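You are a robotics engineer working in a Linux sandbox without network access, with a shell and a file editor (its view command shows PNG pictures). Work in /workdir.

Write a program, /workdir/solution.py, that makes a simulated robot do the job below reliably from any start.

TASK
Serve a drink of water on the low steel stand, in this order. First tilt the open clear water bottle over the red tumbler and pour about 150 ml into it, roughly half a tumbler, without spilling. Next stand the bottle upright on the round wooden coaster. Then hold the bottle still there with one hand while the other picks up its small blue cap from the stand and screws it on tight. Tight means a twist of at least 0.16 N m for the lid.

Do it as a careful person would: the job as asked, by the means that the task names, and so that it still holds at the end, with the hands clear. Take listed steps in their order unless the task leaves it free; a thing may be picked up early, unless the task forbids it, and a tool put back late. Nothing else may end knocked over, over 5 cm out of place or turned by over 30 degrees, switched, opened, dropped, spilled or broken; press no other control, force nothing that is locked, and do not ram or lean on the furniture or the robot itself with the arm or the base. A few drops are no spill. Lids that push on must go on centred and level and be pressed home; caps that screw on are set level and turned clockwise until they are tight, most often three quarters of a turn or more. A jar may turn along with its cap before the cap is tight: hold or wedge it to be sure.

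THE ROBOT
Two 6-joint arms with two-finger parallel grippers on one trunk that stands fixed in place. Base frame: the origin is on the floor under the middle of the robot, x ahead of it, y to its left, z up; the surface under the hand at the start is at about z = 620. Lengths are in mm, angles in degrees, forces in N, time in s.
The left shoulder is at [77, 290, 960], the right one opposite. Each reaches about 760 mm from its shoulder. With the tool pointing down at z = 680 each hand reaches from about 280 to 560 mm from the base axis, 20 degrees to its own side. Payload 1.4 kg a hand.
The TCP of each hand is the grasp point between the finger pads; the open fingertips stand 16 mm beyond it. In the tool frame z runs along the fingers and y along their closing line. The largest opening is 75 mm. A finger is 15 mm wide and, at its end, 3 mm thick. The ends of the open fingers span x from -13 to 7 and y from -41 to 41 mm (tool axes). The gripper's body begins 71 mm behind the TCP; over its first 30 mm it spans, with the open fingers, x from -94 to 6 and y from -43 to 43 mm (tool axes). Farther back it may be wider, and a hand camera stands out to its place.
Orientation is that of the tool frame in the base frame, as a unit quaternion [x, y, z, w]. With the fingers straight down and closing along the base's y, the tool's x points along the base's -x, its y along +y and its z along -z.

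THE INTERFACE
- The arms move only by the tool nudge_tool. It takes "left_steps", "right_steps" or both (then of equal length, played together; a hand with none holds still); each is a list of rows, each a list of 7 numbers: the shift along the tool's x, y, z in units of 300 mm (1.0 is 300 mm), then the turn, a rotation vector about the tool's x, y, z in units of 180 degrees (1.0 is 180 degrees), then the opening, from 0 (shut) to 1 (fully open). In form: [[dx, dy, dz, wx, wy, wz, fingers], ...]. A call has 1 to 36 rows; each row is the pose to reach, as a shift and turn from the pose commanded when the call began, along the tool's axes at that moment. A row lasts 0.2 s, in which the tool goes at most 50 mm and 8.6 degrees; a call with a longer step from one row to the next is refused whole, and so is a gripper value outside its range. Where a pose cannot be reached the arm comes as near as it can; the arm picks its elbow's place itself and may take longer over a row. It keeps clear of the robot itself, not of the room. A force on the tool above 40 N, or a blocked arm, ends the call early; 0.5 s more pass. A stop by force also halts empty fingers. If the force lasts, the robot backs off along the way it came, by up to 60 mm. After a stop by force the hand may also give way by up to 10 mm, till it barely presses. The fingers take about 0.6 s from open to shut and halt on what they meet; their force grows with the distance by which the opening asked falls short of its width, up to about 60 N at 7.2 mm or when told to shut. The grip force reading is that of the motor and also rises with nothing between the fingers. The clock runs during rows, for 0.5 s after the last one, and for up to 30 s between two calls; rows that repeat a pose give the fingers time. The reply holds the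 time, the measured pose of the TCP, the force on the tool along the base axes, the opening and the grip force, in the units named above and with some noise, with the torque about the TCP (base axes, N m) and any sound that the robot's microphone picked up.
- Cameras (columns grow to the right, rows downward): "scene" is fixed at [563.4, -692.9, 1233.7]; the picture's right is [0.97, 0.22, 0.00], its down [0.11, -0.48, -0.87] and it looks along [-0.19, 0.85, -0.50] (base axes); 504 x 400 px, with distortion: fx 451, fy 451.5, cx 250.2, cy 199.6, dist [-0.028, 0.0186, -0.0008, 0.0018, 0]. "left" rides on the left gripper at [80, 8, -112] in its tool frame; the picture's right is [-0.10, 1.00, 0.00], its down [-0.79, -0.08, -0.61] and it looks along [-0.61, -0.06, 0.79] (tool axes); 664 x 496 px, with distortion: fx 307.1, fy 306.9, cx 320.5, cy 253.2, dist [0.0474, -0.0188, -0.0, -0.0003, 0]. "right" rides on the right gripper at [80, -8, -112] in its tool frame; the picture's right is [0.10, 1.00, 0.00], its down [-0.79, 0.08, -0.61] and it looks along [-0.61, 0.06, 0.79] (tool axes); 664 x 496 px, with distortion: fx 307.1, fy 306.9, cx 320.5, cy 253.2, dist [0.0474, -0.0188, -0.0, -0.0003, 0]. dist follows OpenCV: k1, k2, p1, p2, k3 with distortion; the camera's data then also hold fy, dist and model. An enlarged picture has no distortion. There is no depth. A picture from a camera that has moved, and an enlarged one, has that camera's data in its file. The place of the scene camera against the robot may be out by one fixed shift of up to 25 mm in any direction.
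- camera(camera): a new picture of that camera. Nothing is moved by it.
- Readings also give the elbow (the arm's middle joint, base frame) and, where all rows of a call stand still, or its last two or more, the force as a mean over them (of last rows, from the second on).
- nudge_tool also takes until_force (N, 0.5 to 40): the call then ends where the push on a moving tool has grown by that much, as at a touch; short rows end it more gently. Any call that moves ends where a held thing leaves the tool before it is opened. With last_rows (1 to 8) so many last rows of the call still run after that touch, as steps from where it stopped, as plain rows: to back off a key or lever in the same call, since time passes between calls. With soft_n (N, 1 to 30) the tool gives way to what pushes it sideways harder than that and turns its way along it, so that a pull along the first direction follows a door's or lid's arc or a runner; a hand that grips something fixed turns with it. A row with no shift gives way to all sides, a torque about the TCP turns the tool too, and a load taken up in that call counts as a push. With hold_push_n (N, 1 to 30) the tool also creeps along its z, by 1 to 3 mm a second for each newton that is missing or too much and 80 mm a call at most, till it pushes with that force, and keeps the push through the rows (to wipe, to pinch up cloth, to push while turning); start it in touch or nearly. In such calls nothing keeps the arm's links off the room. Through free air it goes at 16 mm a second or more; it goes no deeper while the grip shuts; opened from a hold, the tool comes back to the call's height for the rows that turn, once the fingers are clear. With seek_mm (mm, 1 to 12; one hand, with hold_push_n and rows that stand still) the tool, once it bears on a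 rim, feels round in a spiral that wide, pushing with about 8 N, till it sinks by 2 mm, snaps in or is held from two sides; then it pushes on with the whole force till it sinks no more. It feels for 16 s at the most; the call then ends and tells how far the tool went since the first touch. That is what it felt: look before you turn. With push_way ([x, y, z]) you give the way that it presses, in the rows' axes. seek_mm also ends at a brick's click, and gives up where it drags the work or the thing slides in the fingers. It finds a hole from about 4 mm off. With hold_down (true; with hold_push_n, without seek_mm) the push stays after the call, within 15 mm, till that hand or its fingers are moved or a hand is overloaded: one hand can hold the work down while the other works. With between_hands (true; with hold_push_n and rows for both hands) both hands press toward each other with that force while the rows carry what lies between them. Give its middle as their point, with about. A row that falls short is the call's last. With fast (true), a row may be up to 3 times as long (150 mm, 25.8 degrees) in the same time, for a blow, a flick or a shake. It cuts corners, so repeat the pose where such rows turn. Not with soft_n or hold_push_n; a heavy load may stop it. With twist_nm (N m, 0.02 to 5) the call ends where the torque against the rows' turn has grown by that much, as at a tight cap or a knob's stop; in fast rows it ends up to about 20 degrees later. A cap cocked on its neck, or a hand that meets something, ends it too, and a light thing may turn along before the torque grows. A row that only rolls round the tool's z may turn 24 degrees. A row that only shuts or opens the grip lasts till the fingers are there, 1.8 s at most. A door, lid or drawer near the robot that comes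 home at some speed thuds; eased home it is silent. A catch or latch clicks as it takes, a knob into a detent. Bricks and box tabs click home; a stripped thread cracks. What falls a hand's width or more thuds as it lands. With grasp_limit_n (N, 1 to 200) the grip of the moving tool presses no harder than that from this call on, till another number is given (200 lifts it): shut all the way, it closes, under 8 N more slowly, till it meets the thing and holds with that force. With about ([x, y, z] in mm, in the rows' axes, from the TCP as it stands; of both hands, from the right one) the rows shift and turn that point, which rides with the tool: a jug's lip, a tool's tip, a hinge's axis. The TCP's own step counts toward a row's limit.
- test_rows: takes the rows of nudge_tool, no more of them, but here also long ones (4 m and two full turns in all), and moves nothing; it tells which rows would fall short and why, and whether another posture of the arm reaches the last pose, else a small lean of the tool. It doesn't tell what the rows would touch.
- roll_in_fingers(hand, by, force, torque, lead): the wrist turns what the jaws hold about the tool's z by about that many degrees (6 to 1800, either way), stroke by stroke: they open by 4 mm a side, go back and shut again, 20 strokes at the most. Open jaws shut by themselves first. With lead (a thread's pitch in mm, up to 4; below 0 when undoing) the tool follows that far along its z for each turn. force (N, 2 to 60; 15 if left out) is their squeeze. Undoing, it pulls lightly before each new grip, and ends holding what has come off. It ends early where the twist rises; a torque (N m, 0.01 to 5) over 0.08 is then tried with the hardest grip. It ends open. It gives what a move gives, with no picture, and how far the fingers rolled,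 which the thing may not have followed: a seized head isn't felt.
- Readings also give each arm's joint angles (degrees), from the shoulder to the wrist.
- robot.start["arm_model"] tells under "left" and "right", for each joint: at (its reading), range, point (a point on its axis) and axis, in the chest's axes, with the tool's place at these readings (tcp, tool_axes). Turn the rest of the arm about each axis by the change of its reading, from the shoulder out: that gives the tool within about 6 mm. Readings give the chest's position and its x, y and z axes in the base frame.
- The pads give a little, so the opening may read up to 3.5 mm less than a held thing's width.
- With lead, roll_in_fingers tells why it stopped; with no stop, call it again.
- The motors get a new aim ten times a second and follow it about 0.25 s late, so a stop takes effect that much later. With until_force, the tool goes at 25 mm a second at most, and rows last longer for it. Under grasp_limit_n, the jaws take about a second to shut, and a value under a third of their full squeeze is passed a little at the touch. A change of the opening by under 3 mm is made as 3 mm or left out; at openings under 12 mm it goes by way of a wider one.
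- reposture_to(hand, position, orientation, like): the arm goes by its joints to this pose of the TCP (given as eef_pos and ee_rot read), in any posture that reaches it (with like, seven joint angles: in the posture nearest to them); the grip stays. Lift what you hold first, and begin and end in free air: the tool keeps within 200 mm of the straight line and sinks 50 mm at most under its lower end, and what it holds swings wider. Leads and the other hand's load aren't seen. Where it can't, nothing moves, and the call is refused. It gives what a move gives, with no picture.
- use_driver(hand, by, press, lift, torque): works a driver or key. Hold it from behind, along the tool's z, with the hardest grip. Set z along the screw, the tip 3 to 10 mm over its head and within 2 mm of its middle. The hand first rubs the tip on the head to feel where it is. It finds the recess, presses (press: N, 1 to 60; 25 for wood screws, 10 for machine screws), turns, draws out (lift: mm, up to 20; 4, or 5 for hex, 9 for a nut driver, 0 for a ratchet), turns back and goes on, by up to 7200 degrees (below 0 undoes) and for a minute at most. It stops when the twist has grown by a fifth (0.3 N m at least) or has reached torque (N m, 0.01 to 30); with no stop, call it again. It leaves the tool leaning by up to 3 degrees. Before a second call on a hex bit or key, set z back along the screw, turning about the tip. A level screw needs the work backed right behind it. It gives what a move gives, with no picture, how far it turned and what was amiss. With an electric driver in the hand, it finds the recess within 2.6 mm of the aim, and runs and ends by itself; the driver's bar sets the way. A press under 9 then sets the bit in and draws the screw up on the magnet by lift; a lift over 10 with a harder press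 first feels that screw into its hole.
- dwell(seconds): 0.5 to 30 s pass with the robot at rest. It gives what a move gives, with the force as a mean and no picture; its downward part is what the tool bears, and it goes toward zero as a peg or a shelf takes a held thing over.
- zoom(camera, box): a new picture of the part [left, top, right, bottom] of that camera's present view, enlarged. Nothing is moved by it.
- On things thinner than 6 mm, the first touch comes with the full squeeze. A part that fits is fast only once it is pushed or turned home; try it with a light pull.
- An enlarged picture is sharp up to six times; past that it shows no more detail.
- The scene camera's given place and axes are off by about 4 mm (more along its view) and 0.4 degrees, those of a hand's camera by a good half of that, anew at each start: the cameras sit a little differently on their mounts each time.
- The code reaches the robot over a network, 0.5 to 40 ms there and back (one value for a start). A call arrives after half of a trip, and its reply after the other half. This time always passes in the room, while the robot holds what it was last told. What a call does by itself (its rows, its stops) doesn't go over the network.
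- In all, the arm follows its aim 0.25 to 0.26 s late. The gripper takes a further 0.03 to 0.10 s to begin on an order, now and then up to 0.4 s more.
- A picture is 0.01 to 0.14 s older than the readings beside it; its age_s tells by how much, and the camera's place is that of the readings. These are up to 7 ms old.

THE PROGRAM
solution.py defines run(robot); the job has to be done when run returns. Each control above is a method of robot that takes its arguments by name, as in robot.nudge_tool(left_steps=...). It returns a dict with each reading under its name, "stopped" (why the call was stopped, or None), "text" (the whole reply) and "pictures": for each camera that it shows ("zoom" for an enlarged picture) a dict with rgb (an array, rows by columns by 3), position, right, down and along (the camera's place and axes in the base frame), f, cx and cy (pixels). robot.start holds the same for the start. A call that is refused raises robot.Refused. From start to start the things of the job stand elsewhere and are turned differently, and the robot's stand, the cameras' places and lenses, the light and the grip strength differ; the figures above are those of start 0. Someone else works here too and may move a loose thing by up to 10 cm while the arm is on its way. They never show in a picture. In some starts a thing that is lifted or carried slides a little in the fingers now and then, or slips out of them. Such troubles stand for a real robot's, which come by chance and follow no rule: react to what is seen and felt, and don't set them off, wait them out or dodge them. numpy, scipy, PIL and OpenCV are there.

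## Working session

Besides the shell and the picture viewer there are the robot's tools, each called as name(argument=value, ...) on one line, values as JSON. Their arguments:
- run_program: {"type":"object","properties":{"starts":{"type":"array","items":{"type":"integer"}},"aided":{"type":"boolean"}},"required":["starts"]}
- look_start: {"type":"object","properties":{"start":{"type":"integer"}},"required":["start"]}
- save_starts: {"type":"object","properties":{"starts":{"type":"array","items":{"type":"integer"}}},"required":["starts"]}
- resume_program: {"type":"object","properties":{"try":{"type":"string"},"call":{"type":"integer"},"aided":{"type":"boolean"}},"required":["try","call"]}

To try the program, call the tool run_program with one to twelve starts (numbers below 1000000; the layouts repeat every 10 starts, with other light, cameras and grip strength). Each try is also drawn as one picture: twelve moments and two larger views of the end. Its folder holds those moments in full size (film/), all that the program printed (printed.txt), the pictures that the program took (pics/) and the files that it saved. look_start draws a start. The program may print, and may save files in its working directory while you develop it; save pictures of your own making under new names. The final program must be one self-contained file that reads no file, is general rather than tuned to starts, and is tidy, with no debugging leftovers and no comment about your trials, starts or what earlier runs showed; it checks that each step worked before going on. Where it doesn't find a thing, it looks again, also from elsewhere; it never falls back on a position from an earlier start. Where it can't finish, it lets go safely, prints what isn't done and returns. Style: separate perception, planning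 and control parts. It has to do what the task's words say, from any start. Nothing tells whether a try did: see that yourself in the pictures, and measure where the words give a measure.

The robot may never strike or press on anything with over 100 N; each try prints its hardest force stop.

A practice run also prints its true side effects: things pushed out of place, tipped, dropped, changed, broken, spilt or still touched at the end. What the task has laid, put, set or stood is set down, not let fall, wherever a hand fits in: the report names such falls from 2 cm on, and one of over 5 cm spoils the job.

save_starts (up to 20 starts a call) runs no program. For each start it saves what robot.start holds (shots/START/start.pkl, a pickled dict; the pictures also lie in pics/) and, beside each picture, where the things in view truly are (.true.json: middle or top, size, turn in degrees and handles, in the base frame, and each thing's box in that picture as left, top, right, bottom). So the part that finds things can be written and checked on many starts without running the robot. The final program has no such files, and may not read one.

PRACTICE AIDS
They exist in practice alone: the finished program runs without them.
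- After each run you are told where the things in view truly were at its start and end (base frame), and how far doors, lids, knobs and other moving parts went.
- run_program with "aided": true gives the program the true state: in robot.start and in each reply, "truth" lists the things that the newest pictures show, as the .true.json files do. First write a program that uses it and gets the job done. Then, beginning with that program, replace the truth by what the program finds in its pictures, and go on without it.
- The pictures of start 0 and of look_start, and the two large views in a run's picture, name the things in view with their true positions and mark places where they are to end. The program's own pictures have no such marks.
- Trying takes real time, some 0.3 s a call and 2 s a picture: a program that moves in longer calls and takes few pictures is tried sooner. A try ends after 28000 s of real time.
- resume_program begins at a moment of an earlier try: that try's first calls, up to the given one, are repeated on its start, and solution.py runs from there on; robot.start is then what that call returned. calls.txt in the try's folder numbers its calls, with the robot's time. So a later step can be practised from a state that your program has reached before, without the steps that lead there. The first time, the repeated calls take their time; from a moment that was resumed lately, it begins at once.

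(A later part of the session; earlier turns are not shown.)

```bash
cd /workdir && cut -c1-230 runs/035_start5/log.txt | head -70; grep -h -B3 -A3 NOFOLLOW runs/035_start8/log.txt | cut -c1-250; grep -h BAD runs/035_start*/log.txt | cut -c1-200 | head -20
```

```text
    3   look#3 r coa[5 6 0] tum[ 6  7 -1] bot[6 6 1] cap[6 7 0] miss: [3.1 1.3 1. ] [0. 0.] BAD
    7   look#5 l coa[6 2 0] tum[8 2 0] bot[6 2 1] cap[8 2 0] miss: [-2.8 -1.6  2.4] [-0.1  0. ] 
    8 plan grasp the bottle [28] 
   14   look#10 l bot[4 2 1] miss:coa,tum,cap [-2.8 -2.5  1.7] [-0.  -0.1] 
   16   look#14 l bot[4 3 1] miss:coa,tum,cap [-2.7 -2.4  1.7] [-0. -0.] 
   19   look#20 l bot[4 4 1] miss:coa,tum,cap [-2.7 -2.4  1.6] [ 0. -0.] 
   22 shut left 60.60
   22   look#23 l bot[ 5  5 -1]0/1 miss: [-2.7 -2.4  1.6] [ 0. -0.] 
   25   look#27 l bot[6 4 0]1/0 miss: [-2.7 -2.4  1.6] [ 0. -0.] 
   27   look#29 l bot[5 4 1]1/1 miss: [-2.7 -2.4  1.6] [ 0. -0.] 
   27 plan pour [169] tum9,jt11
   27 plan watch the tumbler [78] 
   31   look#32 r tum[ 6 -2  0] miss:coa,bot,cap [3.5 1.3 0.6] [0.1 0.1] 
   36   look#34 l tum[ 5 -2  0] bot[5 4 0]0/0 miss: [-2.6 -2.4  1.9] [0.3 0. ] 
   36   look#38 r tum[ 4 -1  0] bot[5 2 0]0/1 miss: [3.8 1.3 0.7] [0.1 0. ] 
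   42   look#40 l tum[ 6 -2  0] bot[3 1 0]48/47 miss: [-2.8 -2.3  1.9] [0.1 0. ] 
   42   look#44 r tum[ 5 -1  0] bot[4 1 0]48/48 miss: [3.9 1.3 0.6] [ 0.2 -0. ] 
   44   look#46 l bot[4 0 2]56/56 miss:tum [-2.8 -2.4  1.8] [0.1 0. ] 
   44   look#50 r tum[ 5 -1  0] bot[4 0 1]56/56 miss: [3.9 1.3 0.5] [ 0.2 -0. ] 
   52 pour 65.61 65.35 False None
   56 pour 68.85 68.95 False None
   58 MOVED tumbler [ 3. -1.  0.] tilt 0
   59 pour 71.13 70.97 True None
   62 pour 72.88 72.22 True 63.65
   65 pour 74.29 74.12 True 68.06
   65   look#67 l tum[2 2 0] bot[ 4  1 -1]74/74 miss: [-2.8 -2.4  1.8] [ 0.1 -0. ] 
   65   look#69 r tum[4 0 0] miss:bot [4.  1.3 0.6] [ 0.2 -0.1] BAD
   68 pour 75.46 75.26 True 59.27
   71 pour 76.46 76.02 True None
   73 pour 77.31 77.72 True 66.16
   76 pour 78.06 77.88 True 71.87
   78 pour 78.72 78.16 True 79.57
   78   look#85 l tum[4 1 0] bot[ 5  0 -3]79/78 miss: [-2.7 -2.4  1.9] [-0. -0.] 
   78   look#87 r tum[5 0 0] miss:bot [4.  1.3 0.5] [ 0.2 -0.1] BAD
   81 pour 79.31 79.31 True None
   82 MOVED tumbler [2. 1. 0.] tilt 0
   84 pour 79.85 80.10 True 108.05
   86 pour 80.36 80.18 True 110.77
   89 pour 80.86 80.93 True 135.81
   91 pour 81.34 81.20 True 134.39
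   91   look#103 l tum[4 2 0] bot[ 6  2 -2]82/81 miss: [-2.7 -2.3  1.9] [-0. -0.] 
   91   look#105 r tum[4 1 0] miss:bot [4.  1.3 0.6] [ 0.2 -0.1] BAD
   94 pour 81.81 81.79 True 171.50
   97 wait True 150.15
   99 wait True 154.51
  102 wait True 155.24
  104 wait True 156.70
  109 back True 158.17
  116 NOFOLLOW [ 11.8  96.2  31.5 -18.9 109.9 -71.6] [ 1.  83.1 39.1 -8.7 74.2 -8.8] [ 0.7 83.3 38.8 -9.3 73.3 -9.6] [  1.1  84.7  38.9  -4.5  74.3 -10.1] [-0.1  1.9  1.6  5.3 -0.2 -1. ] 7.58
  117 TROUBLE the left arm did not follow
  118   look#123 l bot[4 2 3]3/3 miss: [-2.7 -2.4  1.9] [-0. -0.] 
  118 TROUBLE there is no room to pour
  118 TROUBLE there is no room to pour
  118 TROUBLE there is no room to pour
  118 TROUBLE there is no room to pour
  128   look#128 l bot[3 3 1]1/1 miss: [-2.7 -2.4  1.9] [-0. -0.] 
  141 END
   20 TEXT [left hand out of reach, approached as far as the arm can: row 3 (row 3: the arm would meet the robot's body; short by 3.0 mm and 1.0 degrees)]
   21   look#23 l bot[-5 -2  0] miss:coa,tum,cap [-0.   2.  -4.7] [-0.  0.] 
   22 TEXT [left hand out of reach, approached as far as the arm can: row 1 (row 1: the arm would meet the robot's body; short by 6.0 mm and 0.0 degrees)]
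   22 NOFOLLOW [ 37.3  48.4 154.3 -68.7 148.2  45.4] [ 32.   53.4 151.7 -77.7 144.1  37.5] [ 31.4  56.5 151.3 -83.7 144.5  34.5] [ 37.3  48.4 154.3 -68.7 148.2  45.4] [-0.4  2.5 -0.  -5.8  0.5 -2.8] 10.32
   23 TROUBLE the left arm did not follow
   24 plan grasp the bottle [25] rim15
   26   look#30 l tum[2 2 0] bot[-5 -3  0] miss:coa,cap [ 0.   2.  -4.6] [-0.2  0. ] 
   31   look#39 r tum[ 1  3 -1] miss:bot [0.9 0.5 0.2] [ 0.1 -0. ] BAD
   37   look#43 r tum[ 1  4 -1] miss:bot [0.9 0.6 0.2] [ 0.1 -0. ] BAD
  118   look#132 r coa[2 4 0] miss:bot [1.  0.6 0.4] [0.1 0.1] BAD
  157   look#173 r  miss:bot [0.8 0.5 0.2] [ 0. -0.] BAD
    3   look#3 r coa[-3 10  0] tum[-9 13  0] cap[ 3 13  0] miss:bot [-2.7  0.5 -1.3] [-0.  0.] BAD
   35   look#39 l bot[38  0  1] miss:coa,tum,cap [ 3.5 -2.3  6.4] [0.1 0. ] BAD
   38   look#44 l bot[37  1  0] miss:coa,tum,cap [ 3.7 -2.3  6.3] [0.3 0. ] BAD
   63   look#81 r tum[-2 -1 -1] miss:bot [-2.5  1.6  1.3] [ 0.1 -0. ] BAD
   92   look#112 r tum[-3 -1  0] miss:bot [-2.2  1.4  1. ] [ 0.2 -0.1] BAD
   40   look#52 r tum[-2  2  0] miss:bot [-3.5  0.4 -1.2] [ 0.1 -0.1] BAD
  120   look#136 r coa[-3  4  0] miss:bot [-3.9  0.6 -0.9] [-0.   0.1] BAD
    3   look#3 r coa[ 3 -5  0] bot[ 5 -8  1] cap[ 1 -7  0] miss:tum [-3.   2.7 -4.1] [-0.1  0. ] BAD
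   39   look#48 r tum[-3 -1  0] miss:bot [-2.3  2.1 -5.2] [0.1 0. ] BAD
   60   look#67 r tum[-1  0  0] miss:bot [-2.3  2.1 -5.3] [0. 0.] BAD
   73   look#85 r tum[0 0 0] miss:bot [-2.3  2.1 -5.2] [0. 0.] BAD
   85   look#103 r tum[-2 -2  0] miss:bot [-2.2  2.2 -5.2] [0.1 0. ] BAD
  121   look#125 r coa[-1 -3  0] miss:bot [-2.5  2.4 -5.1] [-0.  0.] BAD
    3   look#3 r coa[5 8 0] tum[12 17  0] bot[ 3 13  1] cap[ 8 12  0] miss: [2.2 0.2 0.4] [0. 0.] BAD
    7   look#5 l coa[9 4 0] tum[12  8  0] bot[3 3 1] cap[11  6  0] miss: [-0.9 -0.9 -2.8] [0. 0.] BAD
   10   look#10 l coa[8 1 0] tum[10  5 -1] bot[2 4 1] cap[10  3  0] miss: [-0.5 -1.1 -2.9] [0.  0.1] BAD
```

```bash
cd /workdir && for s in 3 8 12 14 16 19; do echo == $s; grep -E " neck \[|stroke|tight|regrip|pull" runs/035_start$s/log.txt | cut -c7-130 | sed -e 's/stroke \[[^]]*\]/S/' | tr '\n' ' ' | sed -e 's/  */ /g'; echo; done
```

```text
== 3
neck [-1.1 1.4 3.7] 0.61 pull [ 0.3 -0.1 14.4] neck [ 2.3 0.3 -4.9] 0.46 S [ 0.1 -1.4 -0.8] neck [ 0. -0.1 -5.6] 0.31 regrip [-0. 0.4 -5.5] [-0.6 1.2 -1.2] S [ 0.4 -0.6 -0.8] neck [ 0. 0.1 -6. ] 0.59 regrip [ 0. 0.2 -6.1] [-2.1 0.8 -0.1] regrip [ 0. 0.2 -6.1] [-1.1 0.1 -0.2] S [ 1.8 -2.1 -0.9] neck [-0. -0. -6.6] 0.62 regrip [ 0. 0.2 -6.6] [-1.2 0.6 1. ] S [ 1.3 -0.8 -0.9] neck [-0. -0. -7.1] 0.72 regrip [ 0. 0.3 -7.1] [-0.7 1.1 1.2] S [ 1.8 -0.4 -0.5] neck [-0. -0.1 -7.7] 0.53 regrip [ 0. -0.2 -7.7] [-1.3 -0.7 0.4] tight [0.23 0.36 0.67] neck [ 0. -0.1 -8.1] 0.81 
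== 8
neck [ 1.4 0.1 -4.8] 0.62 S [-1.9 0.2 -0.5] neck [ 0. -0.1 -5.5] 0.60 regrip [ 0. 0.3 -5.6] [ 1.6 -3. -2.7] regrip [-0. 0.3 -5.6] [ 0.9 -0.3 1.9] regrip [-0. 0.3 -5.5] [-0.2 -0.1 0.6] S [-2.9 0.8 -1.4] neck [ 0. -0.1 -6. ] 0.36 regrip [ 0. 0.2 -6.1] [ 1. 0.1 -0.5] S [-2.4 -0.4 -0.7] neck [-0. -0.3 -6.5] 0.86 regrip [ 0. 0.3 -6.6] [ 1.7 -2.1 1. ] regrip [-0. 0.3 -6.6] [ 1.9 -2. -0.6] regrip [-0. 0.3 -6.6] [-1. 0.2 -1.1] S [-2.8 1.5 -0.4] neck [-0. -0.3 -7.1] 1.02 regrip [ 0. 0.3 -7.2] [ 1.3 -0.8 1.4] regrip [-0. 0.2 -7.1] [-1.3 -3.1 -2.5] regrip [-0. 0.3 -7.2] [-0.1 -0.9 -2.3] regrip [-0. 0.2 -7.1] [0.9 0.7 0.6] S [-2.5 -0.2 -0.6] neck [ 0. -0.3 -7.6] 0.27 regrip [-0. 0.2 -7.7] [1.4 0.2 0.6] tight [0.19 0.31 0.50] neck [ 0. -0.3 -8. ] 0.28 
== 12
neck [-0.1 0. -5.1] 0.97 S [-2.1 -0. -1.7] neck [-0. -0.2 -5.4] 1.21 regrip [-0. 0.1 -5.5] [-0.6 -2.4 -1.2] regrip [-0. -0.3 -5.6] [ 1. -0.1 1.9] regrip [-0. 0.2 -5.5] [ 0.9 0.7 -0.1] S [-2.4 0.1 -1.2] neck [-0. -0.2 -5.8] 0.51 regrip [-0. 0.2 -6.1] [-0.5 -2.2 0.2] regrip [-0. 0.2 -6.1] [-0.2 -1.1 -0.3] S [-1.7 -0.7 -1.2] neck [-0. -0.2 -6.4] 0.57 regrip [-0. -0.3 -6.7] [-0.1 -1.2 0.4] S [-1.9 0.3 -0.8] neck [-0. -0.3 -7.1] 0.57 regrip [-0. 0.2 -7.2] [ 2.2 -0.3 2.2] regrip [-0. 0.2 -7.2] [ 1.4 -0.9 0. ] S [-2.1 0.2 -0.9] neck [-0. -0.2 -7.6] 0.56 regrip [-0. -0.1 -7.7] [ 0.6 -1.5 -0.5] tight [0.26 0.31 0.74] neck [-0. 0.1 -7.9] 0.79 
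== 14
neck [-3.4 0.8 4. ] 0.88 pull [ 0.7 -0.1 14.8] neck [ 2.6 -0.1 -4.8] 0.18 S [-1.6 0.5 -0.3] neck [-0. 0.1 -5.6] 0.74 regrip [ 0. -0.2 -5.4] [ 0.4 -3.7 -1.3] regrip [ 0. -0.2 -5.4] [-0.9 -0.4 -0.1] S [-1. 1.9 -1.1] neck [-0. -0.3 -6.1] 0.48 regrip [ 0. -0. -6.1] [ 1.3 -3.2 0.9] regrip [ 0. -0.3 -6. ] [-1.5 1.2 -0.6] S [-0.3 1.5 -0. ] neck [-0. -0.3 -6.7] 0.78 regrip [ 0. -0.2 -6.6] [-1.4 -2. 0. ] regrip [ 0. 0. -6.6] [ 0. -0.7 -1.4] S [-1.3 0.4 -0.7] neck [-0. -0.2 -7.3] 0.64 regrip [ 0. -0.4 -7.1] [ 0.9 -2.7 0.4] regrip [ 0. -0.4 -7.1] [-0.1 0. 0.1] S [-1.5 1.9 -0.6] neck [-0. -0.5 -7.8] 0.42 regrip [ 0. -0.4 -7.6] [-0.1 -3.5 1. ] regrip [ 0. -0.4 -7.7] [-0. -0.1 0.1] tight [0.20 0.34 0.40 0.81] neck [-0. -0. -8.1] 1.02 
== 16
neck [-3.3 -0.3 -5.2] 0.33 S [-2.8 1.9 -0.5] neck [-0. -0.3 -5.4] 0.25 regrip [-0. -0.2 -5.5] [ 0.8 -3.5 -2. ] regrip [-0. -0.3 -5.5] [-0.9 0.2 -1.3] S [-0.9 0.7 -0.6] neck [-0. -0.2 -5.9] 0.53 regrip [-0. -0.2 -6. ] [-1.2 -2.7 -0.5] regrip [-0. -0.4 -5.9] [ 0.8 -0.3 1.7] S [-2.5 1.6 -0.9] neck [-0. -0.3 -6.4] 0.73 regrip [-0. -0.1 -6.6] [-1.1 -3.5 -0.6] regrip [-0. -0. -6.6] [0.5 0.6 0.9] S [-2.2 -0.3 -1.2] neck [-0. -0.3 -7.1] 0.43 regrip [-0. -0.3 -7.2] [-0.4 -1.8 -0.5] S [-2.9 1.9 -0. ] neck [-0. -0.3 -7.6] 0.46 regrip [-0. -0.4 -7.7] [ 1.3 -2.8 0.1] regrip [-0. -0.4 -7.7] [ 1. -0.9 -0. ] tight [0.29 0.35 0.57] neck [-0. 0.1 -7.9] 0.68 
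== 19
neck [ 2.3 0.2 -4.8] 0.40 S [-2.6 -1.4 -1. ] neck [ 0. -0.2 -5.5] 0.37 regrip [ 0. 0.3 -5.4] [ 3.9 -0.6 -0.2] regrip [ 0. 0.4 -5.5] [0.9 0.9 0. ] S [-0.1 -0.1 -1.1] neck [ 0. -0.2 -5.9] 0.90 regrip [ 0. 0.3 -6.1] [-0.3 -0.4 -0.2] S [-0.8 -0.5 -1.2] neck [-0. -0.1 -6.5] 1.06 regrip [ 0. 0.3 -6.6] [-0.6 -1.2 -0.2] S [-1.8 0.3 -1.4] neck [-0. -0.3 -7.1] 1.04 regrip [ 0. 0.4 -7.1] [ 0.4 -0. 0.5] S [-0.7 0. -1.1] neck [ 0. -0.2 -7.7] 0.42 regrip [ 0. 0.1 -7.7] [ 1.1 -0.1 0.7] tight [0.18 0.32 0.69] neck [ 0. -0.2 -7.9] 0.43 
```

```bash
cd /workdir; wc -l src/*.py; cat src/a_base.py
```

```text
  193 src/a_base.py
  497 src/b_perception.py
   47 src/c_gauge.py
  260 src/d_planning.py
  152 src/e_control.py
  460 src/f_job.py
 1609 total
"""Serve a drink of water: pour into the tumbler, stand the bottle on the coaster, screw its cap on.

The left hand handles the bottle. The right hand watches it with its camera and then fits the cap.
Lengths are in mm, angles in degrees, forces in N, torques in N m; poses are 4 x 4 matrices.
"""
from collections import namedtuple
from contextlib import contextmanager, suppress
from copy import copy
from functools import partial, reduce
from itertools import product

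import cv2
import numpy as np
from scipy.linalg import block_diag
from scipy.spatial import cKDTree
from scipy.spatial.transform import Rotation

TABLE = 620.0
COASTER_TOP = TABLE + 4.5
BOTTLE_HEIGHT = 213.0
MOUTH = 210.3       # the height on the bottle at which the cap rests before it slips over the neck
TUMBLER_HEIGHT = 114.5
SERVING_ML = 150.0
SIDES = ("left", "right")
THINGS = ("coaster", "tumbler", "bottle", "cap")


class Trouble(Exception):
    """A step did not go as it should."""


# ======================================================================================
# Geometry (the functions broadcast over leading axes)
# ======================================================================================

def spin(axis, angle):
    """A turn about coordinate axis 0, 1 or 2."""
    angle = np.radians(angle)
    pose = np.tile(np.eye(4), np.shape(angle) + (1, 1))
    i, j = (axis + 1) % 3, (axis + 2) % 3
    pose[..., i, i] = pose[..., j, j] = np.cos(angle)
    pose[..., j, i] = np.sin(angle)
    pose[..., i, j] = -np.sin(angle)
    return pose


def shift(x=0.0, y=0.0, z=0.0):
    x, y, z = np.broadcast_arrays(x, y, z)
    pose = np.tile(np.eye(4), x.shape + (1, 1))
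    pose[..., 0, 3], pose[..., 1, 3], pose[..., 2, 3] = x, y, z
    return pose


def frame(position, turn=(0.0, 0.0, 0.0)):
    """A pose from a position and a rotation vector."""
    pose = shift(*np.moveaxis(np.asarray(position, float), -1, 0))
    pose[..., :3, :3] = Rotation.from_rotvec(turn, degrees=True).as_matrix()
    return pose


def aimed(pitch):
    """The tool pointing along x and down by pitch, its fingers closing level, its camera below."""
    return spin(1, 90 + np.asarray(pitch))


def origin(pose):
    return pose[..., :3, 3]


def invert(pose):
    return np.linalg.inv(pose)


def transform(pose, points):
    return np.asarray(points) @ np.swapaxes(pose[..., :3, :3], -1, -2) + pose[..., None, :3, 3]


def turn_between(start, end):
    """The rotation vector from one pose to another, in the first one's axes."""
    return Rotation.from_matrix(start[:3, :3].T @ end[:3, :3]).as_rotvec(degrees=True)


def close(one, other, millimetres, degrees):
    return length(origin(one) - origin(other)) < millimetres and length(turn_between(one, other)) < degrees


def blend(start, end, fractions):
    """Poses on the straight way from one pose to another."""
    fractions = np.asarray(fractions)[:, None]
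    poses = np.tile(np.eye(4), (len(fractions), 1, 1))
    turns = Rotation.from_rotvec(fractions * turn_between(start, end), degrees=True)
    poses[:, :3, :3] = start[:3, :3] @ turns.as_matrix()
    poses[:, :3, 3] = origin(start) + fractions * (origin(end) - origin(start))
    return poses


def eased(count):
    """Fractions of a way that starts and ends gently."""
    u = np.arange(1, count + 1) / count
    return u * u * (3 - 2 * u)


def length(vector):
    return np.linalg.norm(vector, axis=-1)


def unit(vector):
    return vector / (length(vector)[..., None] + 1e-12)


def bearing(vector):
    return np.degrees(np.arctan2(vector[..., 1], vector[..., 0]))


def lean(pose):
    """How far the pose's z axis is off the vertical."""
    return np.degrees(np.arccos(np.clip(pose[2, 2], -1, 1)))


def circle(radius, height, angles):
    a = np.radians(angles)
    return np.stack(np.broadcast_arrays(radius * np.cos(a), radius * np.sin(a), height), -1)


def grid(*axes):
    """Every combination of the given values, as one flat array for each axis."""
    return [values.ravel() for values in np.meshgrid(*axes, indexing="ij")]


class Arm:
    """Closed-form kinematics of one arm, for the six joints that move."""

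    LIMITS = np.array([[-148, 173], [-88, 118], [24, 175], [-88, 88], [2, 178], [-118, 118]], float)
    SHOULDER_OUT, UPPER, FORE, FORE_UP, WRIST = 20.0, 264.0, 245.0, 60.0, 74.0
    TOOL = np.array([44.0, 0.0, 166.3])

    def __init__(self, side):
        self.sign = 1 if side == "left" else -1
        self.base = np.array([60.0, 300.0 * self.sign, 960.0])

    def links(self, joints):
        """Poses of the elbow, the wrist's first joint, the wrist's centre and the tool."""
        q = np.moveaxis(np.asarray(joints, float), -1, 0)
        shoulder = shift(*self.base) @ spin(2, -self.sign * q[0]) @ shift(x=self.SHOULDER_OUT)
        elbow = shoulder @ spin(1, q[1]) @ shift(z=self.UPPER) @ spin(1, q[2] - 90)
        wrist = elbow @ shift(x=self.FORE, z=self.FORE_UP) @ spin(1, q[3])
        centre = wrist @ shift(x=self.WRIST) @ spin(2, self.sign * (q[4] - 90))
        tool = centre @ spin(0, -self.sign * q[5]) @ spin(1, 90) @ shift(*self.TOOL)
        return elbow, wrist, centre, tool

    def forward(self, joints):
        return self.links(joints)[-1]

    def inverse(self, pose):
        """Joint angles for a tool pose; out of reach, the elbow comes out beyond its limit."""
        reach = origin(pose) - pose[..., :3, :3] @ self.TOOL - self.base
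        swing = bearing(reach)
        m = spin(2, -swing) @ pose @ spin(1, -90)
        yaw = np.arcsin(np.clip(m[..., 1, 0], -1, 1))
        pitch = np.arctan2(-m[..., 2, 0], m[..., 0, 0])
        roll = np.arctan2(-m[..., 1, 2], m[..., 1, 1])
        out = length(reach[..., :2]) - self.SHOULDER_OUT - self.WRIST * np.cos(pitch)
        up = reach[..., 2] + self.WRIST * np.sin(pitch)
        span, fore = np.hypot(out, up), np.hypot(self.FORE, self.FORE_UP)
        bend = np.arccos(np.clip((self.UPPER ** 2 + span ** 2 - fore ** 2) / (2 * self.UPPER * span), -1, 1))
        upper = np.pi / 2 - np.arctan2(up, out) - bend
        forearm = np.arctan2(self.FORE_UP, self.FORE) - np.arctan2(
            up - self.UPPER * np.cos(upper), out - self.UPPER * np.sin(upper))
        return np.degrees(np.stack([
            -self.sign * np.radians(swing), upper, forearm - upper + np.pi / 2, pitch - forearm,
            self.sign * yaw + np.pi / 2, -self.sign * roll], -1))

    def within_limits(self, joints):
        return np.clip(joints, self.LIMITS[:, 0] + 1, self.LIMITS[:, 1] - 1)

    def margin(self, joints):
        """Degrees left to the nearest joint limit."""
        return np.minimum(joints - self.LIMITS[:, 0], self.LIMITS[:, 1] - joints).min(-1)

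    def spare_reach(self, joints):
        """Millimetres left until the arm is stretched out."""
        fore = np.hypot(self.FORE, self.FORE_UP)
        bend = np.radians(joints[..., 2]) - np.arctan2(self.FORE_UP, self.FORE)
        return self.UPPER + fore - np.hypot(self.UPPER + fore * np.cos(bend), fore * np.sin(bend))

    def jacobian(self, joints):
        """The tool's shift (3 rows) and turn (3 rows) in base axes for a degree of each joint."""
        poses = self.forward(joints + 0.01 * np.vstack([np.zeros(6), np.eye(6)]))
        skew = poses[1:, :3, :3] @ poses[0, :3, :3].T
        turns = np.degrees([skew[:, 2, 1], skew[:, 0, 2], skew[:, 1, 0]])
        return np.vstack([(origin(poses[1:]) - origin(poses[0])).T, turns]) / 0.01
```

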